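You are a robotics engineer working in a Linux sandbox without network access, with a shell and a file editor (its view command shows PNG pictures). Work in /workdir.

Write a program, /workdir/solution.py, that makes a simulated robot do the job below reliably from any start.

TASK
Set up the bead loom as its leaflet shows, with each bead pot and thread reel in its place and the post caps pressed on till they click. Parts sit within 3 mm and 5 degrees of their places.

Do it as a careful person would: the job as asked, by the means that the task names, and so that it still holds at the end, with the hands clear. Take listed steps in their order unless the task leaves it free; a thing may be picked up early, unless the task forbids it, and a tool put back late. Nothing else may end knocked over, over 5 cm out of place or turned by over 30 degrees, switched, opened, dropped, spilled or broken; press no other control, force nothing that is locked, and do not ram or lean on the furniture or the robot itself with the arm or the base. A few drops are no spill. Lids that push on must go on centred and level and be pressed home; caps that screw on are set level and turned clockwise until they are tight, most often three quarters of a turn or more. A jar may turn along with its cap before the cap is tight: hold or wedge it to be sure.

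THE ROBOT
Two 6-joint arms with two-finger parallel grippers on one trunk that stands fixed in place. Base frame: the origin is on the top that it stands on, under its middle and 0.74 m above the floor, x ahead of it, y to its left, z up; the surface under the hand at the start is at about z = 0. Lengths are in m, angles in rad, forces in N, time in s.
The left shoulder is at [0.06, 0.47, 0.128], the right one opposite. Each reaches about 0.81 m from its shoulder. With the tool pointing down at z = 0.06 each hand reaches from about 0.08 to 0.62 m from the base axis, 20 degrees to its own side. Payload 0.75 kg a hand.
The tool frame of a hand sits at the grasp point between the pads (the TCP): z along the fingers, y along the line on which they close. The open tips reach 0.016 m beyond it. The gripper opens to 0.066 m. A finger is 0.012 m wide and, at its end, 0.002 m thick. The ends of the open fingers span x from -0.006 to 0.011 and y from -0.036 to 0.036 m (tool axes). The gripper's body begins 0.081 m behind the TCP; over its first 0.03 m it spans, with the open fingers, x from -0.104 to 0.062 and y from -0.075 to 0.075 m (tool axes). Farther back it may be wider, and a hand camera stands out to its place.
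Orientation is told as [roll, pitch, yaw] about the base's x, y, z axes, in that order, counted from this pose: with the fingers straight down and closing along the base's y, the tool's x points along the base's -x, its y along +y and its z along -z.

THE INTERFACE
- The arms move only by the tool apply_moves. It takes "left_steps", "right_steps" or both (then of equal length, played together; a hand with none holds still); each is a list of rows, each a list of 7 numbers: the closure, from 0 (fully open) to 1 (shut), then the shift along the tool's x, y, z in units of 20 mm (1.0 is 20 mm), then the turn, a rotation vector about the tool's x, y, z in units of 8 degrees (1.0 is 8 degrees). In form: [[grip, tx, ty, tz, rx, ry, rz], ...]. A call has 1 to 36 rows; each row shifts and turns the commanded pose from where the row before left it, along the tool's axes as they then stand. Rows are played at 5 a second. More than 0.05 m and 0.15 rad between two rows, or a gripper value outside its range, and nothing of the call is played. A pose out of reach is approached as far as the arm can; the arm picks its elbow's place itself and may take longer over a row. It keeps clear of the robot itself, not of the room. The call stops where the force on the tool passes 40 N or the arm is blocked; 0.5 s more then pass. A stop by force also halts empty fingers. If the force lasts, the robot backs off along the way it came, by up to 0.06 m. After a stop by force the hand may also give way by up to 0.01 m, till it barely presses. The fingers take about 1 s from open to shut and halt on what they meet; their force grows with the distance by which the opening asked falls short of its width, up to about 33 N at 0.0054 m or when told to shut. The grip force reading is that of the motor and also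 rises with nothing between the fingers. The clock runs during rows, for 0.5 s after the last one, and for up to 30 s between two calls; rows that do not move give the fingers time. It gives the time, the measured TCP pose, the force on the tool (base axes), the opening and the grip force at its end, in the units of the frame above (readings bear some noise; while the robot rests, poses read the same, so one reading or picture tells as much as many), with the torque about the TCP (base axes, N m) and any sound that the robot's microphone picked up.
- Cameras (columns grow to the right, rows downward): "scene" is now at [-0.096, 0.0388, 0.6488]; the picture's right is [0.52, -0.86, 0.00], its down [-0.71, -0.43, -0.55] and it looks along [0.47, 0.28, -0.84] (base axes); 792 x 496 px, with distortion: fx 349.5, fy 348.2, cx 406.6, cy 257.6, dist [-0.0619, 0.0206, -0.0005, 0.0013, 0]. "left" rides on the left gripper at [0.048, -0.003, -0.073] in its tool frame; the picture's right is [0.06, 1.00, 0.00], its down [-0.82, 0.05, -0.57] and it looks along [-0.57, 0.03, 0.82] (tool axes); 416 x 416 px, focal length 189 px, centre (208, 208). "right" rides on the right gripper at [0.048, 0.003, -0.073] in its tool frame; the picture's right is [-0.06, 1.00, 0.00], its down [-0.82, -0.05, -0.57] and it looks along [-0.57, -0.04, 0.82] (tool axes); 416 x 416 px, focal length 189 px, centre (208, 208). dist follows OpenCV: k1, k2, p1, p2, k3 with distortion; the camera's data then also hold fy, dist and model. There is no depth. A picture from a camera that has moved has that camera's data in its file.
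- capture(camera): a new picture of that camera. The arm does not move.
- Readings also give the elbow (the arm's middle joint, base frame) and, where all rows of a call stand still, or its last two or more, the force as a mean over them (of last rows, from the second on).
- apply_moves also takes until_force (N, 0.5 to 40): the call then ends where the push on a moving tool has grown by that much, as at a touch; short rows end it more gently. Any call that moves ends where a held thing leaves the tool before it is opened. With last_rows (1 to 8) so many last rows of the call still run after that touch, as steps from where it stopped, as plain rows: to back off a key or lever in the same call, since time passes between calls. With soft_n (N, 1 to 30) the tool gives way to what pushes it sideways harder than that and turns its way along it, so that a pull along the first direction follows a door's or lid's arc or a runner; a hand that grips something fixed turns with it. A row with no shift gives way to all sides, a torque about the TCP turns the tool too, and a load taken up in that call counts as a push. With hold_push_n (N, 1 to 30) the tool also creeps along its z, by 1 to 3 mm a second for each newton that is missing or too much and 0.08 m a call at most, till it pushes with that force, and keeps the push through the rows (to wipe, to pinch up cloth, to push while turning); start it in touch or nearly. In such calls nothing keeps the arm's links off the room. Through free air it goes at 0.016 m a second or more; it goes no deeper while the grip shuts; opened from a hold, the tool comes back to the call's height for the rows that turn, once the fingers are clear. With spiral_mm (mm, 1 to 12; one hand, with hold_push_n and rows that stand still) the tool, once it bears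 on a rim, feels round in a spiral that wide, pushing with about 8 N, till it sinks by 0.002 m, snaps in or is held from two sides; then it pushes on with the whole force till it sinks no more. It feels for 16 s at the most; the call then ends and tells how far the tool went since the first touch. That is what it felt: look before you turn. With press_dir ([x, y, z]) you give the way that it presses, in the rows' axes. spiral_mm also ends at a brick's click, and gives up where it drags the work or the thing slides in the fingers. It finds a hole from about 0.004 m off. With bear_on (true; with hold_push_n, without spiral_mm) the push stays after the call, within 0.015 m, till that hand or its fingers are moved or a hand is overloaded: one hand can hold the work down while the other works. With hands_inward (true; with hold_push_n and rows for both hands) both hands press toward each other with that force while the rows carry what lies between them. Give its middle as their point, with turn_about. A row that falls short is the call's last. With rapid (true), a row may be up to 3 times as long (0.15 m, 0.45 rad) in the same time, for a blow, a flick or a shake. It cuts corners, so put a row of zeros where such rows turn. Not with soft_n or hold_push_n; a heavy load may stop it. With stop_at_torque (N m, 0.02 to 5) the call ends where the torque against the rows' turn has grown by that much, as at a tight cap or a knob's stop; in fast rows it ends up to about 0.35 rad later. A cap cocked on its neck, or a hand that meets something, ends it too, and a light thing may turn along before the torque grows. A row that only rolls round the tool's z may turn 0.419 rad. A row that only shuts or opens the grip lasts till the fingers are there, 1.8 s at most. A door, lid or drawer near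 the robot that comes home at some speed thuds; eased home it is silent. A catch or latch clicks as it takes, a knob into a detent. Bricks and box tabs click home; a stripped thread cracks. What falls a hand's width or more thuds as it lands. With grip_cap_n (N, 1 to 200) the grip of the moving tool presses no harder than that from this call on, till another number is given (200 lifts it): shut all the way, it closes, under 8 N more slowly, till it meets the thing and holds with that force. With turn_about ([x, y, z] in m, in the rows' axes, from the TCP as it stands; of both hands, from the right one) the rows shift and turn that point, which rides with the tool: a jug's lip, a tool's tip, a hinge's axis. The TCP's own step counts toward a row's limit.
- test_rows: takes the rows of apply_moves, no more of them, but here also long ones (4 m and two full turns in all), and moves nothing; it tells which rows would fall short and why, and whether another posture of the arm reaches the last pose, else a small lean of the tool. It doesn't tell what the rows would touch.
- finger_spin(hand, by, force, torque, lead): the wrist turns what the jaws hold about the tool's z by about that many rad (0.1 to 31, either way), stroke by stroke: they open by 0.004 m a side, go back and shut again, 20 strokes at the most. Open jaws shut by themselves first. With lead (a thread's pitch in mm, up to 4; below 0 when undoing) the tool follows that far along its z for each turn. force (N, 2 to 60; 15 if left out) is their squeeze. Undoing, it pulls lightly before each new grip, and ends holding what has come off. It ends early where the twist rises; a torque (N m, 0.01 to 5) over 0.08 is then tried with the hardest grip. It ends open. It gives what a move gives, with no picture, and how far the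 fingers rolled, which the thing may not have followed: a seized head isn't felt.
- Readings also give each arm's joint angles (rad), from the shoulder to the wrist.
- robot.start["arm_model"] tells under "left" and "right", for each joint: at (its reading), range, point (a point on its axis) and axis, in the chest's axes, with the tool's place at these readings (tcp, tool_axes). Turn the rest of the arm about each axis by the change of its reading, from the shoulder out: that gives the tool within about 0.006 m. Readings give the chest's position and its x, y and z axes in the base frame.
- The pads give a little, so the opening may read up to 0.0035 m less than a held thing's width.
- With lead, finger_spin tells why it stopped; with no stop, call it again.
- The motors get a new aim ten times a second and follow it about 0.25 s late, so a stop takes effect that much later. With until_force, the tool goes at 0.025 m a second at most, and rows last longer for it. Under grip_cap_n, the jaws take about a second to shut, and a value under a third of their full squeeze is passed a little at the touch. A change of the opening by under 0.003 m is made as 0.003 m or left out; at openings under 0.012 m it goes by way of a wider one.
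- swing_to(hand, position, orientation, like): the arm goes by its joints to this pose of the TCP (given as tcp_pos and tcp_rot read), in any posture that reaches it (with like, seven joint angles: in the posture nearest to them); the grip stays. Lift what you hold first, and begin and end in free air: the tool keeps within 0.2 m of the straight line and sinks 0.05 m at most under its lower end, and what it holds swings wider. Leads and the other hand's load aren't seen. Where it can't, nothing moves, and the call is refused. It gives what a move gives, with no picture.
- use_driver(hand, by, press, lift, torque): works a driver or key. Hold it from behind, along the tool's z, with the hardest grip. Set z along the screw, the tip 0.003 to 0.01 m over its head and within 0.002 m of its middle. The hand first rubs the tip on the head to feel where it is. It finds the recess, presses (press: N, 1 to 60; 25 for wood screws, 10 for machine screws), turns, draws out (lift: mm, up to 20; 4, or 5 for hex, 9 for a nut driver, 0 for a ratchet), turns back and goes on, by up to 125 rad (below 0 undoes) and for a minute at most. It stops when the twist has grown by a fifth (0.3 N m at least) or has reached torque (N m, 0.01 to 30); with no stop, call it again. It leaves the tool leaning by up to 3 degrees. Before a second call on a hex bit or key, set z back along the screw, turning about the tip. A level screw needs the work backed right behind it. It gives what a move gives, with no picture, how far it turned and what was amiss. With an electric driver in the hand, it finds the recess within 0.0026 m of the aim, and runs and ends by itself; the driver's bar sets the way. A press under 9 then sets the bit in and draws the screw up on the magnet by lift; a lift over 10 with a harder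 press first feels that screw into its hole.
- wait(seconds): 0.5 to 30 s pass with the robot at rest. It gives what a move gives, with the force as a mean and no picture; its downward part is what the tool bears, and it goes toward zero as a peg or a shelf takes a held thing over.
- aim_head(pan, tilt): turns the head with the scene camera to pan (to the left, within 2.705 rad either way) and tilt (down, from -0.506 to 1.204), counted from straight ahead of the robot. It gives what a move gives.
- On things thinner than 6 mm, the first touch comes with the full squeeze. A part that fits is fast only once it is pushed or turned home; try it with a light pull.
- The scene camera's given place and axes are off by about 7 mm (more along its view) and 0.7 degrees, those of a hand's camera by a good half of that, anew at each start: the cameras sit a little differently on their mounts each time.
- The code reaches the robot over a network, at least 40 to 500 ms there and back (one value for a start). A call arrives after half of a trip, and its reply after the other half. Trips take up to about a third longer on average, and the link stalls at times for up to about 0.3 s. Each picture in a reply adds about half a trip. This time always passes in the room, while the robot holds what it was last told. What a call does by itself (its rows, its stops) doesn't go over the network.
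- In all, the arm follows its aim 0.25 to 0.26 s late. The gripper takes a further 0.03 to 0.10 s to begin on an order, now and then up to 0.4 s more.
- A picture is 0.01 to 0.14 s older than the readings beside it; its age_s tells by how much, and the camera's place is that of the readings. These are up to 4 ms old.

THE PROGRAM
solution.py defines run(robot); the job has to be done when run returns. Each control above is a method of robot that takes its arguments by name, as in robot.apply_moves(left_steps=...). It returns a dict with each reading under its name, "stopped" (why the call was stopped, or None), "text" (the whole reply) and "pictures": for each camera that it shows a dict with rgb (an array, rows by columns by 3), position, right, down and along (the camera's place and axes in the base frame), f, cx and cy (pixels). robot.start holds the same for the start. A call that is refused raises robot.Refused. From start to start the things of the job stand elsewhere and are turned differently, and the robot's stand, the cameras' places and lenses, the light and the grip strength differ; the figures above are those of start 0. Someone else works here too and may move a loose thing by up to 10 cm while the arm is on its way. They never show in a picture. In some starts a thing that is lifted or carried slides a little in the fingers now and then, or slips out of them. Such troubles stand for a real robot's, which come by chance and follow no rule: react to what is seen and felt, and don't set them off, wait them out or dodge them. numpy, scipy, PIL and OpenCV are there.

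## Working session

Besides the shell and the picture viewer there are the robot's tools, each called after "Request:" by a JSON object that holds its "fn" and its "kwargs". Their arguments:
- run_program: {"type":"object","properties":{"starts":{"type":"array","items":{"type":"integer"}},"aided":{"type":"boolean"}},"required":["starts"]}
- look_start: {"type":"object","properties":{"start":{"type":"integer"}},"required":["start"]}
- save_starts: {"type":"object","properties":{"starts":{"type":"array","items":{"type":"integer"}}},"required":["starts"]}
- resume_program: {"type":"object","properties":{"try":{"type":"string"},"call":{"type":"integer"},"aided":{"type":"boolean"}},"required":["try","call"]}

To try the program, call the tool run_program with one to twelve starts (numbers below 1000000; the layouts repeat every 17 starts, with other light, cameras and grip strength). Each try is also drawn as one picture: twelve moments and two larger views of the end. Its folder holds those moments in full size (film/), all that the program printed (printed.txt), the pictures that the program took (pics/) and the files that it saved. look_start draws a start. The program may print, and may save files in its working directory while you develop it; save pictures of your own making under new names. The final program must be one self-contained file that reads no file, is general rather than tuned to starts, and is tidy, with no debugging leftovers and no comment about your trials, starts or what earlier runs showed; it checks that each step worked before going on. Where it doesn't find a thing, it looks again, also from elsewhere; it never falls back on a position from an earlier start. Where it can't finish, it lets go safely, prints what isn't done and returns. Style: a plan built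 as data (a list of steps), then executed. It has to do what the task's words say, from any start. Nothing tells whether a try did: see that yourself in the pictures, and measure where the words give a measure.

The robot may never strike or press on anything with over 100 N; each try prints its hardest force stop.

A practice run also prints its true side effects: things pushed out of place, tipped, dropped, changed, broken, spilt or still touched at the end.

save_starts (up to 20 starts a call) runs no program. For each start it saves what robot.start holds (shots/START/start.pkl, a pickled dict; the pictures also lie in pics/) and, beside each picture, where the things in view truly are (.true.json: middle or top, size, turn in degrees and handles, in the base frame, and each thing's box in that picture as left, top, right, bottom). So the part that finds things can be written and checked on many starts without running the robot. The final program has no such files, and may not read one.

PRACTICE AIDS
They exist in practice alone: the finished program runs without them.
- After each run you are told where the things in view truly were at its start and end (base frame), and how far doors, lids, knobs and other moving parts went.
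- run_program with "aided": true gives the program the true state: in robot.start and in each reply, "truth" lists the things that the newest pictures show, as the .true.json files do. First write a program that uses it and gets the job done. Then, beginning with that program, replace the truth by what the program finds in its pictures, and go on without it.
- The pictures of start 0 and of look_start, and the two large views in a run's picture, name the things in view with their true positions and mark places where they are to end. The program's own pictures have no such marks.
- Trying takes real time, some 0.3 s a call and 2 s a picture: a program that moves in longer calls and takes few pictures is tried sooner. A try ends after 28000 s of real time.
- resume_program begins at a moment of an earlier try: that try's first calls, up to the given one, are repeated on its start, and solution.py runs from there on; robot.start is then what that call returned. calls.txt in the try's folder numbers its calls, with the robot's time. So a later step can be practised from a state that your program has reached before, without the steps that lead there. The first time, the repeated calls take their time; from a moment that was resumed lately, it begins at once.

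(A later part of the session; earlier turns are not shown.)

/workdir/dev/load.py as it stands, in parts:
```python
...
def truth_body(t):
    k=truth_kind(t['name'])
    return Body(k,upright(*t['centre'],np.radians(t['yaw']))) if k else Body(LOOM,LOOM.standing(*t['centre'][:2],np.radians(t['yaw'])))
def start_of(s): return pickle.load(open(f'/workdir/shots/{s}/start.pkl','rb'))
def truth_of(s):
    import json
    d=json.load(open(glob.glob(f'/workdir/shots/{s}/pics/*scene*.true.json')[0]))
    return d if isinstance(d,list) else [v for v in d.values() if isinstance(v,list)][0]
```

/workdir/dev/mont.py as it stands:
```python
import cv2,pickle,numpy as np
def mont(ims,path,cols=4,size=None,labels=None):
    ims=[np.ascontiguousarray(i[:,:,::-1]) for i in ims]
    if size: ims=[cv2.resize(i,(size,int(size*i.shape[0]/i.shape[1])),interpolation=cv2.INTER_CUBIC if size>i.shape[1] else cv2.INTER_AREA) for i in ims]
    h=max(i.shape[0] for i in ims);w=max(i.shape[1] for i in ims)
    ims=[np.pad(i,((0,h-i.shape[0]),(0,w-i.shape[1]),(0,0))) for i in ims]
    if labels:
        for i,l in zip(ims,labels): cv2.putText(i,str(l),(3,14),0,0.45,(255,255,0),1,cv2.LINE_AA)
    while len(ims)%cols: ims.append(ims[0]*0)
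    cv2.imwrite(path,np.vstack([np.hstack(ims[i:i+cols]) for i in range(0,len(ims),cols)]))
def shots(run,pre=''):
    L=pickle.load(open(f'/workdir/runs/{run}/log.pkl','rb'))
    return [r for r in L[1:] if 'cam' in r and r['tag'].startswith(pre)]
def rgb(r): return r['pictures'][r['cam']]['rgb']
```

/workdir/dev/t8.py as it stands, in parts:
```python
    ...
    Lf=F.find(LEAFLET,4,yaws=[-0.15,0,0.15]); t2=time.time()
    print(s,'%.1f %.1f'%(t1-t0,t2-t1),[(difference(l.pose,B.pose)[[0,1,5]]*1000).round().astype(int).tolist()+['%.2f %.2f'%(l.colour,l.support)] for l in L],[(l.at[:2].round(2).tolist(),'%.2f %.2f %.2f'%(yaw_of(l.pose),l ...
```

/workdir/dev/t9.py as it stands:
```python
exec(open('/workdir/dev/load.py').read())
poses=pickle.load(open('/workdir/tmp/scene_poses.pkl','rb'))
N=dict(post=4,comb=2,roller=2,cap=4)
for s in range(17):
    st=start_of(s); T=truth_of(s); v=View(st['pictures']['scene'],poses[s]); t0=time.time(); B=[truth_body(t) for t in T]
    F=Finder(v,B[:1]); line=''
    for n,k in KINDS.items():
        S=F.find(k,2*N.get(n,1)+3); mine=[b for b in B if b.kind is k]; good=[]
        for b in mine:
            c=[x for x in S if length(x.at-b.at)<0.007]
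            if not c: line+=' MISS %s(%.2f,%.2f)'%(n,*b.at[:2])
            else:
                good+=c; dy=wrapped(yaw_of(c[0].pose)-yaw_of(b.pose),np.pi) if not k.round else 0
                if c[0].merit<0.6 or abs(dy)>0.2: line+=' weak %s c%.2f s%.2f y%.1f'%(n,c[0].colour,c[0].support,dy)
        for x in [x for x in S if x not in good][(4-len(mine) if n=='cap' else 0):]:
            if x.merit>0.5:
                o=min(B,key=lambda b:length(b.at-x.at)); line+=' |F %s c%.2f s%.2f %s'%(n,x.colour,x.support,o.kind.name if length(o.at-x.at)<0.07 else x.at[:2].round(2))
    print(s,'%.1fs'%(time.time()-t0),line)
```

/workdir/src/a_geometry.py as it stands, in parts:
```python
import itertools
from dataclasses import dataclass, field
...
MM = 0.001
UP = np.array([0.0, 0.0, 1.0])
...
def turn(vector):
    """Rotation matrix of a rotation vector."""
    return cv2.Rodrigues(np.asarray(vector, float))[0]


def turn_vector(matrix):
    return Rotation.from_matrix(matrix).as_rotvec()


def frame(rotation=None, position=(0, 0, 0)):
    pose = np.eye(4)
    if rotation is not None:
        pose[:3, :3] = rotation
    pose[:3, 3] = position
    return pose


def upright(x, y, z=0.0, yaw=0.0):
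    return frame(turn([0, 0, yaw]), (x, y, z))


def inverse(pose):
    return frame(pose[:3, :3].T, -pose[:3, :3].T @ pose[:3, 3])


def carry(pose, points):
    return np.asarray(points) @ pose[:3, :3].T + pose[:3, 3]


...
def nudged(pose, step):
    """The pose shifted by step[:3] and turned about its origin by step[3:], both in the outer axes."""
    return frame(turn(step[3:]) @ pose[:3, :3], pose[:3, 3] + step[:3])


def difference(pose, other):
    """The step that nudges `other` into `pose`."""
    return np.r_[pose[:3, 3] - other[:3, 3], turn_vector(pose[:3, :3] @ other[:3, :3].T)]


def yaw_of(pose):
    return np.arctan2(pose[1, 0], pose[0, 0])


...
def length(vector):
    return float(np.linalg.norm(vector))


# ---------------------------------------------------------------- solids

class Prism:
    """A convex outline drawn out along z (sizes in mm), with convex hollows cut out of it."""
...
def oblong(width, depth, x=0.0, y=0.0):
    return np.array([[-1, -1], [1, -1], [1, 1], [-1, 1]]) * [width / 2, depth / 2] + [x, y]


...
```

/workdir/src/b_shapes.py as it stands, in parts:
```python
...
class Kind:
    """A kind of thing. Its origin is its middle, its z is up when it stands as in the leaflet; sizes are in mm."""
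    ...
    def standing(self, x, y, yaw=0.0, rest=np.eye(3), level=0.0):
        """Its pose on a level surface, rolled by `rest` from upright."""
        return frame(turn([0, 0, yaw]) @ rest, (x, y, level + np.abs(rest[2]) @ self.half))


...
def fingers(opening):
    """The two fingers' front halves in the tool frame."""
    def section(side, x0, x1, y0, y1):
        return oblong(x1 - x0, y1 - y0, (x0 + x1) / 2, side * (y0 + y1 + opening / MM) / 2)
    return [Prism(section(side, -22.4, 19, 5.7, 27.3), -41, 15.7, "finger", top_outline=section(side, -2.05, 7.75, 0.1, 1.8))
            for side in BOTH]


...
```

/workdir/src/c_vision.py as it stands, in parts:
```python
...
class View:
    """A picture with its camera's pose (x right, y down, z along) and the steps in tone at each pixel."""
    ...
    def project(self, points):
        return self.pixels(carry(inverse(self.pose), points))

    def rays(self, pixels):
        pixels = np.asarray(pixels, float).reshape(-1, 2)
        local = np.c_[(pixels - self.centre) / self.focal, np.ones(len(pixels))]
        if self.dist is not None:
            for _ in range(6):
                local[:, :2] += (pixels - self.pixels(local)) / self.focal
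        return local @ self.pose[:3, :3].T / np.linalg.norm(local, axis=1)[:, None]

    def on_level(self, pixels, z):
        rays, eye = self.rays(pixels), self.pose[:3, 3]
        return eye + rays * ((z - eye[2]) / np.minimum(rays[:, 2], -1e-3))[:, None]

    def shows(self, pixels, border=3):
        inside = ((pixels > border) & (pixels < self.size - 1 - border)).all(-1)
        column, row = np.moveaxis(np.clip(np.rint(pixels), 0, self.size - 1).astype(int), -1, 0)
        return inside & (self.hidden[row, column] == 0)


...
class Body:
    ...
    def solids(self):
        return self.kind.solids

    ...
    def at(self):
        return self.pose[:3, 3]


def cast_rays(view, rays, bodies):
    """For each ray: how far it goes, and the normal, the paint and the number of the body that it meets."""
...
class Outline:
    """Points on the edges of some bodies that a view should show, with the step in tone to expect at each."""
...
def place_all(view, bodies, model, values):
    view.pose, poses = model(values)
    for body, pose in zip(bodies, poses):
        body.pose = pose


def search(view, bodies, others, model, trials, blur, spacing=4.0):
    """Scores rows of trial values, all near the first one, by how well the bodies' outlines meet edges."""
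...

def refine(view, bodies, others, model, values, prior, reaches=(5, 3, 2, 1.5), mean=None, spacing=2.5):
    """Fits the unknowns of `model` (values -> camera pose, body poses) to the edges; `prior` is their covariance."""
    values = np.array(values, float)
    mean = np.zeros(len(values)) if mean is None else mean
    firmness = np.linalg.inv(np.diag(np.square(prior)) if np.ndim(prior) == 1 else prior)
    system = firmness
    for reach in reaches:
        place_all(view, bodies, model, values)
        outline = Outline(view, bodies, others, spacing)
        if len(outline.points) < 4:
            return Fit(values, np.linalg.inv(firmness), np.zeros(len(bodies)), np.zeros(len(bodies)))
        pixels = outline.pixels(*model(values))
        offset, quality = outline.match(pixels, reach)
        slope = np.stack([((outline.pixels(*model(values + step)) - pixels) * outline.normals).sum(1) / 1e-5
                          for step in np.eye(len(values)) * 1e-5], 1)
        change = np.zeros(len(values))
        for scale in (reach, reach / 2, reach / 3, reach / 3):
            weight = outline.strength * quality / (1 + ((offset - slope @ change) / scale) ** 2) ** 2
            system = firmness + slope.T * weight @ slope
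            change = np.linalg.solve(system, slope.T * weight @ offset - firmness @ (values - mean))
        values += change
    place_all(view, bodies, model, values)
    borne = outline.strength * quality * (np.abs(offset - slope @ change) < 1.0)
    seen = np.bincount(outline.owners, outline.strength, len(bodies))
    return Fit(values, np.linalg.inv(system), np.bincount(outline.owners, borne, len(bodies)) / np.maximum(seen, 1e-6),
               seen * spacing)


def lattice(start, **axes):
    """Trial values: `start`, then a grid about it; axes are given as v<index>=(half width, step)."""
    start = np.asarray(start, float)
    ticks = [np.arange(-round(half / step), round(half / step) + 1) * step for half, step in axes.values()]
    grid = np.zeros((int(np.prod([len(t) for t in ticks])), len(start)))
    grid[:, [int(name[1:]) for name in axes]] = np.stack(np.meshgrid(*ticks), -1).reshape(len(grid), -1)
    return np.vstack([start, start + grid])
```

```bash
cd /workdir; cat > src/d_finder.py <<'E'


# ---------------------------------------------------------------- finding things

WORK_AREA = np.array([[-0.08, -0.45], [0.68, 0.64]])


@dataclass(eq=False)
class Sighting(Body):
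    colour: float = 0.0
    support: float = 0.0

    @property
    def merit(self):
        return self.support * np.sqrt(self.colour)


def spun(pose, angle):
    return nudged(pose, np.r_[0, 0, 0, 0, 0, angle])


class Finder:
    """Finds things that lie on a level surface in one view: colours propose places, edges confirm them."""

    def __init__(self, view, known=()):
        self.view, self.known = view, list(known)
        self.tones = np.log(cv2.GaussianBlur(view.rgb.astype(np.float32), (0, 0), 0.7) + DARK_FLOOR) @ TO_TONES.T
        self.tones -= self._table_tones()
        self._maps = {}

    def _table_tones(self):
        """The table's own tone at each pixel, which follows shadows and patches of sun."""
        view, small = self.view, self.tones[2::4, 2::4]
        rows, columns = np.mgrid[2:view.size[1]:4, 2:view.size[0]:4]
        pixels = np.stack([columns, rows], -1).reshape(-1, 2)
        spots = view.on_level(pixels, 0)[:, :2]
        bare = view.shows(pixels, 0) & ((spots > WORK_AREA[0]) & (spots < WORK_AREA[1])).all(1)
        bare &= cast_rays(view, view.rays(pixels), self.known)[3] < 0
        bare = bare.reshape(rows.shape) & (small[..., 1] + small[..., 2] > 0.05)
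        local = np.median(small[bare] if bare.sum() > 50 else small.reshape(-1, 3), 0) + np.zeros_like(small)
        for spread, blur in (((0.5, 0.06, 0.08), 10), ((0.3, 0.04, 0.05), 5), ((0.2, 0.03, 0.04), 3)):
            weight = (bare * np.exp(-0.5 * (((small - local) / spread) ** 2).sum(2)))[..., None].astype(np.float32)
            total = cv2.GaussianBlur(weight, (0, 0), blur)[..., None] + 0.01
            local = (cv2.GaussianBlur(small * weight, (0, 0), blur) + 0.01 * local) / total
        return cv2.resize(local, tuple(view.size.tolist()))

    def paint_map(self, paint):
        """How much each pixel looks like a paint, from 0 to 1; what is out of sight counts as 0.3."""
        if paint not in self._maps:
            like = 0
            for *tone, red, yellow in (PAINTS[paint], *GLARE.get(paint, ())):
                off = (self.tones - np.float32(tone)) / np.float32([0.33, red, yellow])
                if paint == "table":
                    off[..., 0] = np.maximum(-off[..., 0], 2 * off[..., 0])
                like = np.maximum(like, np.exp(-0.5 * np.maximum((off * off).sum(2) - 1.5, 0)))
            if paint not in ("table", "pine"):
                like *= like / (like + self.paint_map("table") + 1e-6)
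            like[self.view.hidden > 0] = 0.3
            self._maps[paint] = like
        return self._maps[paint]

    def likeness(self, paint, pixels):
        """The paint's map at a table of pixels."""
        return np.vstack([cv2.remap(self.paint_map(paint), rows, None, cv2.INTER_NEAREST, borderValue=0.3)
                          for rows in np.array_split(pixels.astype(np.float32), 1 + len(pixels) // 30000)])

    def colour_match(self, body, places):
        """How well the colours on and around the body would suit it with its middle at each of the places nearby."""
        view, eye, half = self.view, self.view.pose[:3, 3], body.kind.half
        step = max(half.min() / 2.6, length(half) / 16)
        ticks = np.arange(-length(half) - 2 * step, length(half) + 2.5 * step, step)
        sheet = body.at + np.stack(np.meshgrid(ticks, ticks), -1).reshape(-1, 2) @ np.linalg.svd((body.at - eye)[None])[2][1:]
        _, _, paints, owner = cast_rays(view, (sheet - eye) / np.linalg.norm(sheet - eye, axis=1)[:, None], [body])
        hit = (owner == 0).reshape(len(ticks), -1).astype(np.uint8)
        around = (cv2.dilate(hit, np.ones((5, 5))) > cv2.dilate(hit, cv2.getStructuringElement(cv2.MORPH_CROSS, (3, 3)))).ravel()
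        offsets, middles = np.float32(view.project(sheet) - view.project(body.at)), np.float32(view.project(places))
        scale = np.float32((body.at - eye) @ view.pose[:3, 2] / ((places - eye) @ view.pose[:3, 2]))

        def mean(paint, marks):
            marks = offsets[marks][::1 + marks.sum() // 40]
            return self.likeness(PAINT_NAMES[paint], middles[:, None] + scale[:, None, None] * marks).mean(1)
        shown, counts = np.unique(paints[owner == 0], return_counts=True)
        if not len(shown) or not around.any():
            return np.zeros(len(places))
        inside = counts ** 0.7 @ [mean(paint, (paints == paint) & (owner == 0)) for paint in shown] / (counts ** 0.7).sum()
        return inside * (1 - 0.7 * mean(shown[counts.argmax()], around))

    def confirm(self, kind, pose, shift, swing, others=()):
        """The best fit of the kind's outline within about `shift` and `swing` of the pose."""
        view, body = self.view, Sighting(kind, pose)
        camera, others = view.pose, [*self.known, *others]
        pixel, radius = length(pose[:3, 3] - camera[:3, 3]) / view.focal[0], length(kind.half)

        def model(values):
            return camera, [nudged(pose, np.r_[values[:2], 0, 0, 0, values[2]])]
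        values, step = np.zeros(3), max(1.5 * pixel, shift / 6)
        for reach, angle in ((shift, swing), (step, step / radius))[:1 + (step > 2.5 * pixel)]:
            step = max(1.5 * pixel, reach / 6)
            trials = lattice(values, v0=(reach, step), v1=(reach, step), v2=(min(angle, swing), step / radius))
            values = trials[search(view, [body], others, model, trials, round(max(step / pixel / 1.5, 1))).argmax()]
        fit = refine(view, [body], others, model, values, [0.02, 0.02, 0.3 if swing else 1e-4], (3, 2, 1.5), values)
        if fit.seen[0] > 15:
            body.support, body.colour = fit.support[0], self.colour_match(body, body.at[None])[0]
        return body

    def _places(self, kind, rest, level, step, near, within):
        """Places on a grid, in view, where the picture has one of the kind's main colours."""
        view, height = self.view, kind.standing(0, 0, 0, rest)[2, 3]
        spots = np.mgrid[WORK_AREA[0, 0]:WORK_AREA[1, 0]:step, WORK_AREA[0, 1]:WORK_AREA[1, 1]:step].reshape(2, -1).T
        places = np.c_[spots, np.full(len(spots), level + height)]
        keep = view.shows(view.project(places)) & ((places - view.pose[:3, 3]) @ view.pose[:3, 2] > 0.03)
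        places = places[keep if near is None else keep & (np.linalg.norm(spots - near[:2], axis=1) < within)]
        if not len(places):
            return places
        pixels = view.project(places[:, None] + np.outer([0, 0.5, 1], UP) * height)
        return places[np.max([self.likeness(solid.paint, pixels).max(1) for solid in kind.solids[:2]], 0) > 0.35]

    def find(self, kind, most, rest=np.eye(3), near=None, within=0.0, level=0.0, yaws=None):
        """Sightings of the kind from up to `most` proposals, the best first."""
        half, stands = np.abs(rest[:2]) @ kind.half, abs(rest[2, 2]) > 0.9
        period = 0 if kind.round and stands else kind.period if stands else 2 * np.pi
        swing = 0.7 * half.min() / length(half) if period else 0
        turns = np.arange(0, period, np.pi / 2 if half.max() < 1.3 * half.min() else np.pi) if period and not yaws else [0]
        yaws = yaws or (np.linspace(0, period, int(np.ceil(period / swing)), endpoint=False) if period else [0.0])
        places = self._places(kind, rest, level, min(0.4 * half.min(), 0.012), near, within)
        towards = places - self.view.pose[:3, 3]
        tiles = np.floor(towards[:, :2] / np.linalg.norm(towards, axis=1)[:, None] / 0.2) @ [100, 1]
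        scores = np.zeros((len(places), len(yaws)))
        for tile, (number, yaw) in itertools.product(np.unique(tiles), enumerate(yaws)):
            mine = places[tiles == tile]
            scores[tiles == tile, number] = self.colour_match(Body(kind, kind.standing(*mine[:, :2].mean(0), yaw, rest, level)), mine)
        found = []
        while len(found) < most and len(places) and scores.max() > 0.28:
            best, number = np.unravel_index(scores.argmax(), scores.shape)
            pose = kind.standing(*places[best, :2], yaws[number], rest, level)
            found.append(max((self.confirm(kind, spun(pose, angle), 0.8 * half.min(), 0.7 * swing) for angle in turns),
                             key=lambda sighting: sighting.merit))
            scores[np.linalg.norm(places - places[best], axis=1) < 1.2 * half.min()] = 0
            if found[-1].merit > 0.6:
                scores[(np.abs(carry(inverse(found[-1].pose), places)) < kind.half + half.min()).all(1)] = 0
        return sorted(found, key=lambda sighting: -sighting.merit)

    def find_loom(self):
        """The loom's base, wherever it lies: its look from above proposes poses."""
        cell, (low, high) = 0.0025, WORK_AREA
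        grid = np.moveaxis(np.mgrid[low[0] - 0.1:high[0]:cell, low[1]:high[1] + 0.1:cell], 0, -1)
        pixels = self.view.project(np.dstack([grid, np.full(grid.shape[:2], 2 * LOOM.half[2])])).astype(np.float32)
        grey = np.log(self.view.rgb.astype(np.float32) + DARK_FLOOR) @ TO_TONES[0]

        def detail(image):
            return np.clip(cv2.GaussianBlur(image, (0, 0), 1) - cv2.GaussianBlur(image, (0, 0), 4), -0.2, 0.2)
        above = detail(cv2.remap(grey, pixels, None, cv2.INTER_LINEAR, borderMode=cv2.BORDER_REPLICATE))
        proposals = []
        for yaw in np.radians(np.arange(0, 360, 3)):
            look = np.zeros((161, 161), np.float32)
            for prism in (prism for solid in LOOM.solids for prism in (solid, *solid.hollows)):
                corners = np.int32(16 * (80 + carry(upright(0, 0, 0, yaw), prism.corners)[:, 1::-1] / cell))
                cv2.fillConvexPoly(look, cv2.convexHull(corners), PAINTS[prism.paint or "pine"][0], shift=4)
            _, score, _, (column, row) = cv2.minMaxLoc(cv2.matchTemplate(above, detail(look), cv2.TM_CCORR))
            proposals.append((score, LOOM.standing(*grid[row + 80, column + 80], yaw)))
        proposals.sort(key=lambda proposal: -proposal[0])
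        return max((self.confirm(LOOM, spun(pose, angle), 0.008, 0.04) for _, pose in proposals[:3] for angle in (0, np.pi)),
                   key=lambda sighting: sighting.support)
E
sed -i 's/if x.merit>0.5:/if x.merit>0.5 and not(n=="cap" and x.support>0.9):/' dev/t9.py; time python3 dev/t9.py
```

```text
0 3.4s  |F post c0.80 s0.71 post |F post c0.72 s0.72 post |F post c0.73 s0.65 post |F post c0.77 s0.59 post |F cap c0.73 s0.69 [ 0.49 -0.13]
1 3.8s  |F post c0.78 s0.59 post
2 3.5s 
3 3.3s  MISS post(0.11,0.20) MISS comb(0.10,0.30) weak blue pot c0.58 s0.66 y0.0
4 3.3s 
5 3.7s  |F white pot c0.77 s0.60 [0.51 0.02]
6 3.3s 
7 3.5s  weak post c0.74 s0.74 y-0.3 weak cap c0.64 s0.94 y-1.5 weak cap c0.53 s0.73 y0.0 |F white pot c0.86 s0.57 [0.51 0.14] MISS blue pot(0.49,-0.24)
8 3.3s  weak yellow reel c0.47 s0.67 y0.0
9 3.5s  |F post c0.67 s0.66 post |F white pot c0.67 s0.66 blue pot weak yellow reel c0.65 s0.72 y0.0
10 3.4s  |F post c0.69 s0.70 post
11 3.9s 
12 3.3s 
13 3.8s  |F post c0.77 s0.72 post
14 4.0s  |F post c0.71 s0.61 post
15 3.3s  |F post c0.82 s0.59 post |F white pot c0.87 s0.54 [ 0.33 -0.29]
16 3.5s  MISS cap(0.55,-0.11) MISS red pot(0.43,0.07)
real	1m0.356s
user	0m55.700s
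sys	0m0.196s
```

```bash
cd /workdir; cat > /tmp/v.py <<'E'
exec(open('/workdir/dev/load.py').read())
poses=pickle.load(open('/workdir/tmp/scene_poses.pkl','rb'))
s=3; st=start_of(s); T=truth_of(s); v=View(st['pictures']['scene'],poses[s]); B=[truth_body(t) for t in T]
F=Finder(v,B[:1])
for b in B[1:]:
    x=F.confirm(b.kind,b.pose,0.008,0.1); c=v.project(b.at).astype(int); print(b.kind.name,b.at.round(2),'%.2f %.2f'%(x.colour,x.support),F.tones[c[1],c[0]],(np.log(v.rgb[c[1],c[0]]+12.)@TO_TONES.T-F.tones[c[1],c[0]]))
for x in F.find(KINDS['comb'],7): print(x.kind.name,x.at*1000,'%.2f %.2f'%(x.colour,x.support))
E
python3 /tmp/v.py
```

```text
post [0.28 0.49 0.03] 0.72 0.98 [-0.71  0.37  0.17] [4.79 0.15 0.16]
post [0.37 0.47 0.03] 0.79 0.93 [-0.53  0.32  0.12] [4.93 0.11 0.18]
post [0.49 0.5  0.03] 0.80 0.95 [-0.95  0.35  0.13] [4.89 0.11 0.18]
post [0.11 0.2  0.03] 0.51 0.96 [-0.98  0.08 -0.12] [5.   0.08 0.16]
roller [0.39 0.27 0.01] 0.70 0.96 [-0.17  0.25  0.15] [4.94 0.1  0.18]
comb [0.1  0.3  0.03] 0.45 0.84 [-0.25  0.01 -0.13] [4.89 0.11 0.16]
roller [0.37 0.08 0.01] 0.73 0.97 [-0.16  0.23  0.12] [5.   0.1  0.17]
comb [0.44 0.32 0.03] 0.71 0.82 [-0.56  0.31  0.21] [4.8  0.13 0.17]
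red pot [ 0.21 -0.04  0.01] 0.55 0.96 [-0.15  0.48 -0.22] [5.12 0.09 0.11]
white pot [ 0.38 -0.06  0.01] 0.70 0.83 [ 0.45 -0.14 -0.19] [5.05 0.1  0.16]
blue pot [ 0.43 -0.08  0.01] 0.58 0.68 [-0.26 -0.47 -0.65] [4.93 0.01 0.1 ]
black reel [0.43 0.13 0.02] 0.63 0.94 [-0.82 -0.14 -0.27] [5.04 0.11 0.17]
yellow reel [0.37 0.4  0.02] 0.72 0.84 [0.12 0.04 0.64] [4.92 0.12 0.19]
cap [0.44 0.06 0.01] 0.72 1.00 [-0.53  0.07 -0.1 ] [5.03 0.11 0.17]
cap [ 0.13 -0.06  0.01] 0.69 0.96 [-0.27  0.01 -0.1 ] [5.14 0.08 0.09]
comb [441.93 319.55  30.  ] 0.71 0.81
comb [456.52 327.52  30.  ] 0.57 0.32
comb [453.21 325.87  30.  ] 0.57 0.29
comb [481.47 303.16  30.  ] 0.51 0.22
comb [470.72 303.    30.  ] 0.44 0.21
comb [469.39 372.37  30.  ] 0.35 0.22
comb [472.82 284.09  30.  ] 0.38 0.14
```

```bash
cd /workdir; python3 - <<'E'
s=open('src/d_finder.py').read()
s=s.replace("pixels = view.project(places[:, None] + np.outer([0, 0.5, 1], UP) * height)","pixels = view.project(places[:, None] + np.vstack([np.eye(3), -np.eye(3)]) * [2 * step, 2 * step, 0.7 * height])")
s=s.replace("        towards = places - self.view.pose[:3, 3]\n        tiles = np.floor(towards[:, :2] / np.linalg.norm(towards, axis=1)[:, None] / 0.2) @ [100, 1]","        rays = unit(places - self.view.pose[:3, 3])\n        tiles = np.floor(rays[:, :2] / 0.2) @ [100, 1]")
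s=s.replace("""< kind.half + half.min()).all(1)] = 0
""","""< kind.half + half.min()).all(1)] = 0
                scores[cast_rays(self.view, rays, found[-1:])[3] == 0] = 0
""")
s=s.replace("(sheet - eye) / np.linalg.norm(sheet - eye, axis=1)[:, None]","unit(sheet - eye)")
open('src/d_finder.py','w').write(s)
s=open('src/a_geometry.py').read()
s=s.replace('''

# ---------------------------------------------------------------- solids''','''

def unit(vectors):
    return vectors / np.linalg.norm(vectors, axis=-1, keepdims=True)


# ---------------------------------------------------------------- solids''')
open('src/a_geometry.py','w').write(s)
E
time python3 dev/t9.py
```

```text
0 4.7s  weak post c0.78 s0.68 y0.7
1 5.0s 
2 4.1s 
3 5.0s  weak comb c0.45 s0.84 y-0.0 weak blue pot c0.58 s0.66 y0.0
4 4.5s 
5 4.2s  |F white pot c0.77 s0.60 [0.51 0.02]
6 4.2s 
7 4.6s  weak post c0.74 s0.74 y-0.3 weak cap c0.64 s0.94 y-1.5 weak cap c0.53 s0.69 y-0.0 |F white pot c0.86 s0.57 [0.51 0.14] MISS blue pot(0.49,-0.24)
8 3.6s  |F post c0.76 s0.59 post weak yellow reel c0.47 s0.67 y0.0
9 4.3s  |F white pot c0.67 s0.66 blue pot weak yellow reel c0.65 s0.72 y0.0
10 3.5s 
11 3.6s 
12 4.1s 
13 4.1s 
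14 3.5s 
15 3.4s  weak post c0.82 s0.68 y-1.0 |F white pot c0.87 s0.54 [ 0.33 -0.29]
16 3.5s  MISS cap(0.55,-0.11) MISS red pot(0.43,0.07)
real	1m10.463s
user	1m3.520s
sys	0m0.300s
```

```bash
cd /workdir; cat > /tmp/v.py <<'E'
exec(open('/workdir/dev/load.py').read())
np.set_printoptions(precision=4)
st=start_of(0)
for h in('left','right'):
    for k,v in st['arm_model'][h].items(): print(h,k,np.array(v).round(4).tolist())
print({k:v for k,v in st.items() if k not in('pictures','arm_model','text')})
print({k:v for k,v in st['pictures']['scene'].items() if k!='rgb'})
for s in range(0,17,2):
    st=start_of(s); print(st['head pan, tilt'],st['pictures']['scene']['position'],st['pictures']['scene']['f'],st['chest position'],st['left_tcp_pos'],st['right_tcp_pos'],st['left_width'])
E
python3 /tmp/v.py
```

```text
left at [0.6297, -0.2119, 0.0, 1.4999, 0.0028, 1.8617, 0.6281]
left range [[-3.0543, 3.0543], [-1.8151, 1.2217], [0.0, 0.0], [0.0349, 3.1067], [-3.0543, 3.0543], [-1.8326, 2.1991], [-3.0543, 3.0543]]
left point [[0.06, 0.47, -0.048], [0.06, 0.47, 0.0], [0.06, 0.47, 0.0], [0.056, 0.4729, 0.3058], [0.2113, 0.3598, 0.3617], [0.2889, 0.3032, 0.3896], [0.288, 0.3035, 0.2848]]
left axis [[0.0, 0.0, -1.0], [0.5889, 0.8082, 0.0], [0.0, 0.0, 0.0], [0.5889, 0.8082, 0.0], [-0.7761, 0.5655, -0.2791], [0.5895, 0.8078, -0.0027], [0.0082, -0.0027, 1.0]]Traceback (most recent call last):
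  File "/tmp/v.py", line 5, in <module>
    for k,v in st['arm_model'][h].items(): print(h,k,np.array(v).round(4).tolist())
                                                     ~~~~~~~~~~~~~~~~~^^^
numpy._core._exceptions._UFuncOutputCastingError: Cannot cast ufunc 'multiply' output from dtype('float64') to dtype('bool') with casting rule 'same_kind'
```

```bash
cd /workdir; sed -i 's/np.array(v).round(4).tolist()/v/; s/for h in(.left.,.right.):/for h in("right",):/' /tmp/v.py; python3 /tmp/v.py
```

```text
right at [-0.00035, -0.06737, 0.0, 1.7284, 0.00105, 1.49069, -0.00279]
right range [[-3.05433, 3.05433], [-1.81514, 1.22173], [0.0, 0.0], [0.03491, 3.10669], [-3.05433, 3.05433], [-1.8326, 2.19911], [-3.05433, 3.05433]]
right point [[0.06, -0.47, -0.048], [0.06, -0.47, 0.0], [0.06, -0.47, 0.0], [0.0992, -0.47, 0.3034], [0.2984, -0.4701, 0.2854], [0.398, -0.4701, 0.2764], [0.3969, -0.47, 0.1716]]
right axis [[0.0, 0.0, 1.0], [0.0003, 1.0, 0.0], [0.0, 0.0, 0.0], [0.0003, 1.0, 0.0], [0.9959, -0.0003, -0.09], [0.0004, 1.0, 0.0011], [-0.01, 0.0011, -1.0]]
right slides [False, False, False, False, False, False, False]
right tcp [0.3961, -0.4699, 0.0766]
right tool_axes [[-1.0, -0.0015, 0.0092], [-0.0015, 1.0, 0.0011], [-0.0092, 0.0011, -1.0]]
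{'stopped': None, 'clock': 0.0, 'left_tcp_pos': [0.2874, 0.3039, 0.3178], 'left_tcp_rot': [0.003, 0.007, -0.002], 'left_contact_force': [0.1, 0.0, 0.9], 'left_torque': [-0.02, -0.01, 0.0], 'left_width': 0.066, 'left_grip_force': 0.0, 'left_joint angles': [0.63, -0.211, 0.0, 1.499, 0.003, 1.862, 0.628], 'left_elbow': [0.056, 0.473, 0.434], 'right_tcp_pos': [0.3963, -0.4699, 0.2047], 'right_tcp_rot': [0.002, 0.009, 0.002], 'right_contact_force': [-0.2, -0.6, -0.9], 'right_torque': [0.01, -0.02, -0.03], 'right_width': 0.066, 'right_grip_force': 0.2, 'right_joint angles': [0.0, -0.068, 0.0, 1.728, 0.002, 1.491, -0.003], 'right_elbow': [0.099, -0.47, 0.431], 'chest position': [-0.0001, 0.0001, 0.128], 'chest axes': [[1.0, 0.0, 0.0], [0.0, 1.0, 0.0], [0.0, 0.0, 1.0]], 'head pan, tilt': [0.545, 0.99]}
{'position': array([-0.096 ,  0.0388,  0.6488]), 'right': array([ 0.5182, -0.8552,  0.    ]), 'down': array([-0.7146, -0.433 , -0.5495]), 'along': array([ 0.4699,  0.2847, -0.8355]), 'f': 349.5, 'cx': 406.6, 'cy': 257.6, 'fy': 348.2, 'dist': array([-0.0619,  0.0206, -0.0005,  0.0013,  0.    ]), 'model': 'radial', 'age_s': 0.053}
[0.545, 0.99] [-0.096   0.0388  0.6488] 349.5 [-0.0001, 0.0001, 0.128] [0.2874, 0.3039, 0.3178] [0.3963, -0.4699, 0.2047] 0.066
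[0.052, 0.965] [-0.0837  0.004   0.6505] 356.9 [-0.0, 0.0003, 0.1281] [0.2932, 0.1986, 0.2968] [0.3968, -0.4702, 0.2937] 0.0661
[0.222, 1.122] [-0.0965  0.0143  0.6394] 360.2 [-0.0, -0.0, 0.128] [0.2799, 0.2177, 0.3269] [0.3528, -0.0323, 0.2149] 0.0661
[0.288, 1.131] [-0.0982  0.0182  0.6388] 436.7 [-0.0, -0.0001, 0.1281] [0.2703, 0.2296, 0.3299] [0.3447, -0.0816, 0.2157] 0.066
[0.314, 1.073] [-0.0946  0.0212  0.6426] 395.4 [0.0, 0.0001, 0.1279] [0.2833, 0.3872, 0.306] [0.3958, -0.4704, 0.2047] 0.066
[0.349, 1.094] [-0.0969  0.0229  0.6412] 335.7 [0.0002, 0.0, 0.1278] [0.2989, 0.3323, 0.2639] [0.3955, -0.4693, 0.2047] 0.066
[0.284, 0.972] [-0.0871  0.0213  0.6499] 334.9 [-0.0001, -0.0001, 0.1279] [0.3392, 0.4687, 0.2632] [0.396, -0.4697, 0.2047] 0.066
[0.501, 1.07] [-0.0994  0.0332  0.643 ] 371.0 [-0.0, 0.0001, 0.1279] [0.2947, 0.2972, 0.32] [0.2898, -0.0142, 0.215] 0.066
[0.049, 0.991] [-0.0855  0.0037  0.6486] 387.4 [0.0001, 0.0001, 0.1282] [0.2743, 0.2245, 0.3121] [0.29, -0.0012, 0.2146] 0.0661
```

```bash
cd /workdir; python3 - <<'E'
s=open('src/c_vision.py').read()
s=s.replace("def refine(view, bodies, others, model, values, prior, reaches=(5, 3, 2, 1.5), mean=None, spacing=2.5):","def refine(view, bodies, others, model, values, prior, reaches=(5, 3, 2, 1.5), mean=None, trust=1.0):")
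s=s.replace("    values = np.array(values, float)\n    mean","    values, spacing = np.array(values, float), 2.5\n    mean")
s=s.replace("weight = outline.strength * quality / (1","weight = trust * outline.strength * quality / (1")
s=s.replace('''def lattice(''','''def locate(view, bodies, others, model, prior, trust=1.0):
    """Like refine, but first searches, from coarse to fine, as far as the prior lets the outline stray."""
    prior = np.diag(np.square(prior)) if np.ndim(prior) == 1 else prior
    root, values = np.linalg.cholesky(prior), np.zeros(len(prior))
    place_all(view, bodies, model, values)
    outline = Outline(view, bodies, others, 6.0)
    if len(outline.points) < len(prior):
        return refine(view, bodies, others, model, values, prior, trust=trust)
    pixels = outline.pixels(*model(values))
    slope = np.stack([(outline.pixels(*model(1e-3 * way)) - pixels).ravel() / 1e-3 for way in root.T], 1)
    _, sizes, ways = np.linalg.svd(slope / np.sqrt(len(pixels)), full_matrices=False)
    reach, per_pixel = 2.7 * sizes, ways @ root.T / np.maximum(sizes, 1e-6)[:, None]
    while reach.max() > 3.5:
        step = 2.0
        while np.prod(2 * np.round(reach / step) + 1) > 5000:
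            step *= 1.1
        moves = lattice(0 * reach, **{f"v{k}": (half, step) for k, half in enumerate(reach)})
        trials = values + moves @ per_pixel
        scores = search(view, bodies, others, model, trials, round(step / 2), max(4.0, step))
        values = trials[(scores - 0.004 * (np.linalg.solve(root, trials.T) ** 2).sum(0)).argmax()]
        reach = np.minimum(reach, 1.2 * step)
    return refine(view, bodies, others, model, values, prior, (4, 3, 2, 1.5), trust=trust)


def lattice(''')
open('src/c_vision.py','w').write(s)
E
cat > src/e_arm.py <<'E'


# ---------------------------------------------------------------- the robot

SIDES = ("left", "right")
TOOL_DOWN = np.diag([-1.0, 1.0, -1.0])
WIDEST = 0.066
ROW_SHIFT, ROW_TURN, ROWS_A_CALL = 0.02, np.radians(8), 36


class Setback(Exception):
    """Something did not go as planned; the step may be tried again."""


def about_y(angle):
    return turn([0, angle, 0])


def about_z(angle):
    return turn([0, 0, angle])


class Chain:
    """An arm's kinematics. Its angles: waist, upper arm (from upright), elbow's bend, forearm roll, wrist pitch, tool roll."""
    WAIST_INWARD, WAIST_OUTWARD = 1.27, 0.6

    def __init__(self, start, side):
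        model = start["arm_model"][side]
        points = np.array([*model["point"], model["tcp"]])[[1, 3, 5, 7]]
        self.shoulder = points[0] + start["chest position"]
        self.upper, self.fore, self.hand = np.linalg.norm(np.diff(points, axis=0), axis=1)
        waist = sorted(np.sign(self.shoulder[1]) * np.array([-self.WAIST_INWARD, self.WAIST_OUTWARD]))
        self.limits = np.array([waist, (-1.2, 1.33), (0.42, 2.75), (-1.4, 1.4), (0.25, 2.1), (-2.93, 2.93)])

    def angles(self, pose):
        x, y, z = pose[:3, 3] - self.hand * pose[:3, 2] - self.shoulder
        cosine = (x * x + y * y + z * z - self.upper ** 2 - self.fore ** 2) / (2 * self.upper * self.fore)
        waist, bend = math.atan2(y, x), math.acos(max(-1.0, min(1.0, cosine)))
        upper = math.atan2(math.hypot(x, y), z) - math.atan2(self.fore * math.sin(bend), self.upper + self.fore * math.cos(bend))
        wrist = (about_z(waist) @ about_y(upper + bend)).T @ pose[:3, :3]
        return np.array([waist, upper, bend, math.atan2(wrist[1, 2], wrist[0, 2]),
                         math.acos(max(-1.0, min(1.0, wrist[2, 2]))), math.atan2(wrist[2, 1], -wrist[2, 0])])

    def joints(self, angles):
        """The places of the shoulder, the elbow and the wrist, and the tool's pose."""
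        waist, upper, bend, roll, pitch, spin = angles
        forearm = about_z(waist) @ about_y(upper + bend)
        elbow = self.shoulder + self.upper * (about_z(waist) @ about_y(upper))[:, 2]
        wrist = elbow + self.fore * forearm[:, 2]
        tool = forearm @ about_z(roll) @ about_y(pitch) @ about_z(spin)
        return self.shoulder, elbow, wrist, frame(tool, wrist + self.hand * tool[:, 2])

    def pose(self, angles):
        return self.joints(angles)[3]

    def margin(self, pose):
        """How far the joints stay from their limits at the pose; below zero where it is out of reach."""
        angles = self.angles(pose)
        return min((angles - self.limits[:, 0]).min(), (self.limits[:, 1] - angles).min())


class Calibration:
    """A Kalman filter over what the readings leave unknown: joint offsets, flex, camera mounts and the loom's pose."""
    ARM = {"offsets": [0.025] * 5 + [0.05], "mount": [0.004] * 3 + [0.005] * 3, "flex": [0.0007] * 3 + [0.003] * 3}

    def __init__(self):
        spreads = {(side, name): spread for side in SIDES for name, spread in self.ARM.items()}
        spreads.update(scene=[0.005, 0.005, 0.01, 0.009, 0.009, 0.009], loom=[0.02, 0.02, 0.05])
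        ends = np.cumsum([len(spread) for spread in spreads.values()])
        self.slots = {name: slice(end - len(spread), end) for (name, spread), end in zip(spreads.items(), ends)}
        self.first = np.concatenate(list(spreads.values())) ** 2
        self.state, self.spread = np.zeros(len(self.first)), np.diag(self.first)

    def __getitem__(self, name):
        return self.state[self.slots[name]]

    def loom_pose(self):
        return LOOM.standing(*self["loom"])

    def fade(self, name, kept):
        """Keeps only a share of what is known of some unknowns."""
        slot = self.slots[name]
        self.spread[slot] *= kept
        self.spread[:, slot] *= kept
        self.spread[slot, slot] += np.diag(self.first[slot]) * (1 - kept ** 2)
        if name != "loom":
            self.state[slot] *= kept

    def learn(self, view, bodies, others, predict, least_support):
        """Fits a view and takes it in. `predict` gives the camera's pose and that of the first body, which carries the rest."""
        state, (camera, pose) = self.state, predict()
        slopes = []
        for step in np.eye(len(state)) * 1e-5:
            self.state = state + step
            slopes.append(np.r_[difference(predict()[0], camera), difference(predict()[1], pose)] / 1e-5)
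        self.state, slope = state, np.array(slopes).T
        prior = slope @ self.spread @ slope.T + np.eye(12) * 1e-10
        riders = [inverse(bodies[0].pose) @ body.pose for body in bodies]

        def model(values):
            return nudged(camera, values[:6]), [nudged(pose, values[6:]) @ rider for rider in riders]
        fit = locate(view, bodies, others, model, prior, trust=0.15)
        good = fit.support[0] > least_support and fit.seen[0] > 60
        if good:
            gain = self.spread @ slope.T @ np.linalg.inv(prior)
            self.state = state + gain @ fit.values
            self.spread = self.spread - gain @ (prior - fit.spread) @ gain.T
            self.spread = (self.spread + self.spread.T) / 2
        else:
            place_all(view, bodies, model, np.zeros(12))
        return good


class Arm:
    """Moves one arm and looks through its camera, in true poses as far as the calibration knows them."""

    def __init__(self, robot, side, calibration):
        self.robot, self.side, self.calibration = robot, side, calibration
        self.chain, self.reply = Chain(robot.start, side), robot.start
        self.aim, self.aim_known, self.closure = self.reading, False, 1 - self.width / WIDEST
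        self.told_mount = inverse(self.reading) @ View(robot.start["pictures"][side]).told_pose
        self.sounds = []

    @property
    def reading(self):
        rotation = Rotation.from_euler("xyz", self.reply[self.side + "_tcp_rot"]).as_matrix()
        return frame(rotation @ TOOL_DOWN, self.reply[self.side + "_tcp_pos"])

    @property
    def width(self):
        return self.reply[self.side + "_width"]

    @property
    def pose(self):
        return self.true_of(self.reading)

    @property
    def target(self):
        return self.true_of(self.aim)

    @property
    def mount(self):
        return nudged(self.told_mount, self.calibration[self.side, "mount"])

    def true_of(self, reading):
        pose = self.chain.pose(self.chain.angles(reading) + self.calibration[self.side, "offsets"])
        return nudged(pose, self.calibration[self.side, "flex"])

    def reading_for(self, pose):
        angles = self.chain.angles(nudged(pose, -self.calibration[self.side, "flex"]))
        return self.chain.pose(angles - self.calibration[self.side, "offsets"])

    def _take(self, reply):
        self.reply = reply
        self.sounds += [str(value) for name, value in reply.items() if "sound" in name]
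        short = any("out of reach" in name for name in reply)
        if short or reply["stopped"]:
            self.aim, self.aim_known = self.reading, False
        return "out of reach" if short else reply["stopped"]

    def _play(self, aims, may_stop=False, **options):
        for first in range(0, len(aims), ROWS_A_CALL):
            rows = []
            for aim in aims[first:first + ROWS_A_CALL]:
                step, self.aim = inverse(self.aim) @ aim, aim
                rows.append([float(value) for value in (self.closure, *step[:3, 3] / ROW_SHIFT, *turn_vector(step[:3, :3]) / ROW_TURN)])
                self.calibration.fade((self.side, "flex"), np.exp(-length(step[:3, 3]) / 0.4 - 0.05 * length(rows[-1][4:])))
            trouble = self._take(self.robot.apply_moves(**{self.side + "_steps": rows}, **options))
            if trouble and not may_stop:
                raise Setback(f"the {self.side} arm stopped: {trouble}")
            if trouble:
                return

    def follow(self, *legs, rest=0, **options):
        """Goes straight from pose to pose; a leg is a pose and the length of its rows. Then stands still for some rows."""
        aims = [self.aim]
        for pose, pace in legs:
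            start, step = aims[-1], difference(self.reading_for(pose), aims[-1])
            count = int(np.ceil(max(length(step[:3]) / pace, length(step[3:]) / 0.14, 1e-6)))
            aims += [nudged(start, step * (number + 1) / count) for number in range(count)]
        self._play(aims[1:] + aims[-1:] * rest, **options)

    def press(self, newtons, way, rows=6, **options):
        """Pushes along `way` with a held force."""
        self._play([self.aim] * rows, may_stop=True, hold_push_n=newtons,
                   press_dir=[float(value) for value in self.pose[:3, :3].T @ way], **options)
        self.aim, self.aim_known = self.reading, False

    def anchor(self):
        """In free air, gives the arm an absolute command where the last one isn't known."""
        if not self.aim_known:
            angles = Rotation.from_matrix(self.aim[:3, :3] @ TOOL_DOWN).as_euler("xyz")
            try:
                self.aim_known = True
                self._take(self.robot.swing_to(hand=self.side, position=self.aim[:3, 3].tolist(), orientation=angles.tolist(),
                                               like=list(self.reply[self.side + "_joint angles"])))
            except self.robot.Refused:
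                self.aim_known = False

    def set_opening(self, opening):
        """The opening that the next rows ask for."""
        self.closure = float(np.clip(1 - opening / WIDEST, 0, 1))

    def grip(self, opening):
        self.set_opening(opening)
        self._play([self.aim] * 2)

    def look(self, picture=None):
        """A view from the hand, with the fingers masked, and a function that tells the tool's pose in it."""
        view = View(picture or self.robot.capture(camera=self.side)["pictures"][self.side])
        reading = view.told_pose @ inverse(self.told_mount)
        view.pose = self.mount
        for side, finger in zip(BOTH, fingers(self.width)):
            mount = Prism(oblong(52, 60, 4, side * (self.width / MM / 2 + 35.5)), -64, -46).corners
            for corners in (np.vstack([finger.corners, mount[[0, 3]], mount[[1, 2]]][:1]), mount):
                cv2.fillConvexPoly(view.hidden, cv2.convexHull(np.int32(view.project(corners))), 1)
        view.hidden = cv2.dilate(np.maximum.accumulate(view.hidden), np.ones((5, 5), np.uint8))
        view.pose = self.true_of(reading) @ self.mount
        return view, lambda: self.true_of(reading)

    def learn_mount(self, picture):
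        """Finds where the camera sits on the hand from the fingers' outline."""
        view, place = View(picture), upright(0, 0, 1)
        view.hidden[235:] = 1
        hand = Body(Kind("fingers", (0, 0, 0), fingers(self.width)), place)
        return self.calibration.learn(view, [hand], [], lambda: (place @ self.mount, place), 0.4)
E
sed -i 's/^import itertools$/import itertools\nimport math/' src/a_geometry.py
cat > dev/t10.py <<'E'
exec(open('/workdir/dev/load.py').read())
class Fake: pass
for s in range(17):
    st=start_of(s); r=Fake(); r.start=st; cal=Calibration(); out=[]
    for h in SIDES:
        a=Arm(r,h,cal); t0=time.time(); ok=a.learn_mount(st['pictures'][h]); out+=[ok,cal[h,'mount']*1000]
    if s in(4,10,13) or not(out[0] and out[2]): print(s,*out,'%.2f'%(time.time()-t0),np.abs(a.chain.pose(a.chain.angles(a.reading))-a.reading).max(),a.chain.angles(a.reading),a.reply['right_joint angles'])
ims=[]
for run in ('004_start2','004_start5','004_start11'):
    L=pickle.load(open(f'/workdir/runs/{run}/log.pkl','rb')); r=Fake(); r.start=L[0]; cal=Calibration(); a=Arm(r,'left',cal); a.learn_mount(L[0]['pictures']['left'])
    v=View(L[0]['pictures']['scene']); b=Finder(v).find_loom(); cal['loom'][:]=[*b.at[:2],yaw_of(b.pose)]
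    print(cal.learn(v,[b],[],lambda:(v.told_pose@nudged(np.eye(4),cal['scene']),cal.loom_pose()),0.5),cal['scene']*1000,cal['loom']*1000,L[0]['truth'][0]['centre'],L[0]['truth'][0]['yaw'])
    for i,rec in enumerate(shots(run,'shot')):
        if rec['cam']!='left': continue
        a.reply=rec; cal.fade(('left','flex'),0.3); v,tool=a.look(rec['pictures']['left']); before=inverse(cal.loom_pose())@tool(); t0=time.time()
        ok=cal.learn(v,[b],[],lambda:(tool()@a.mount,cal.loom_pose()),0.5)
        if i<6 or not ok: print(' ',ok,'%.1fs'%(time.time()-t0),difference(inverse(cal.loom_pose())@tool(),before)*1000)
    print(cal['left','offsets']*1000,cal['loom']*1000)
for rec in shots('008_start10','finger')[:4]:
    L=pickle.load(open(f'/workdir/runs/008_start10/log.pkl','rb')); r.start=L[0]; a=Arm(r,'left',Calibration()); a.learn_mount(L[0]['pictures']['left']); a.reply=rec; v,_=a.look(rec['pictures']['left'])
    im=v.rgb.copy(); im[v.hidden>0,2]=200; ims.append(im)
mont(ims,'/workdir/tmp/a.png',4)
E
time python3 dev/t10.py
```

```text
4 True [-3.63 -2.2   0.6   1.84  1.81 -2.31] True [-7.47  1.02  2.11  0.6  -1.39 -0.9 ] 0.09 3.3306690738754696e-16 [ 0.98  0.96  0.23 -0.    1.97  0.98] [0.981, 0.766, 0.0, 0.422, 0.0, 1.967, 0.979]
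10 True [ 0.34  0.63 -3.8   2.02 -1.65 -3.53] True [-3.13  0.39  2.93  1.01  1.4  -1.69] 0.17 1.1102230246251565e-16 [ 0.    0.13  1.53  0.    1.49 -0.  ] [0.002, -0.068, 0.0, 1.73, 0.002, 1.491, -0.003]
13 True [-0.29  2.77  0.85  0.64  0.17 -2.45] True [-5.5  -2.26  7.51  0.77 -1.3   0.09] 0.18 2.220446049250313e-16 [ 0.    0.13  1.53 -0.    1.49  0.  ] [0.002, -0.068, 0.0, 1.728, -0.002, 1.491, 0.003]
True [ 0.02  0.08  0.45  0.09 -0.61  0.43] [  261.47   121.52 -1424.62] [0.264, 0.112, 0.024] -83.0
  True 0.2s [-10.76  -1.72   2.22  -7.56  -0.26  93.49]
  True 0.1s [-0.87 -0.01  0.08  0.27 -2.15 -1.79]
  True 0.1s [-0.02 -1.09 -0.27  2.73 -1.65  1.88]
  True 0.1s [-0.22 -0.04 -0.02 -0.1  -0.46 -0.62]
  True 0.1s [ 1.13 -0.25  0.11  1.82 -2.27 -1.24]
  True 0.0s [-0.15 -0.26  0.15 -0.42  0.58  0.74]
[ 13.66  -6.32   0.6   -3.64   2.63 -73.47] [  269.01   114.33 -1430.76]
True [-0.    0.62  4.82 -0.7  -0.37  0.2 ] [  262.63    77.   -1443.61] [0.27, 0.081, 0.024] -83.0
  True 0.2s [ -2.22  -9.13   2.47 -13.93  10.74  68.09]
  True 0.1s [  0.43   2.88   0.39 -12.56  -1.13   3.37]
  True 0.1s [ 0.05  0.17 -0.2   1.03  1.56  1.7 ]
  True 0.1s [ 0.14 -0.09  0.16 -0.47 -0.34 -0.15]
  True 0.1s [ 0.21 -0.38 -0.36  0.24  0.98 -1.26]
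  True 0.1s [-0.08 -0.41 -0.08  0.04  0.52  0.99]
[  3.77  -1.92  -5.38 -20.04  29.13 -63.66] [  265.24    79.5  -1447.14]
True [ 0.01 -0.38 -5.47  3.02 -0.19  0.07] [  271.19    80.63 -1498.5 ] [0.278, 0.084, 0.024] -86.0
  True 0.2s [  2.82 -11.44   1.02 -17.96 -16.48 -21.1 ]
  True 0.1s [-1.67  2.04  0.39 -5.98 -6.51  2.94]
  True 0.1s [ 0.43  0.84 -0.38  0.58  2.04  0.87]
  True 0.1s [-0.09 -0.21  0.12 -0.28 -0.04  0.35]
  True 0.1s [ 0.68 -0.25 -0.13  0.61 -0.75 -1.71]
  True 0.1s [-0.04 -0.04 -0.02 -0.13  0.39  0.36]
[  3.18  -0.82  -1.86 -30.41  -3.42  28.67] [  277.26    80.35 -1504.78]
real	0m12.752s
user	0m13.649s
sys	0m0.487s
```

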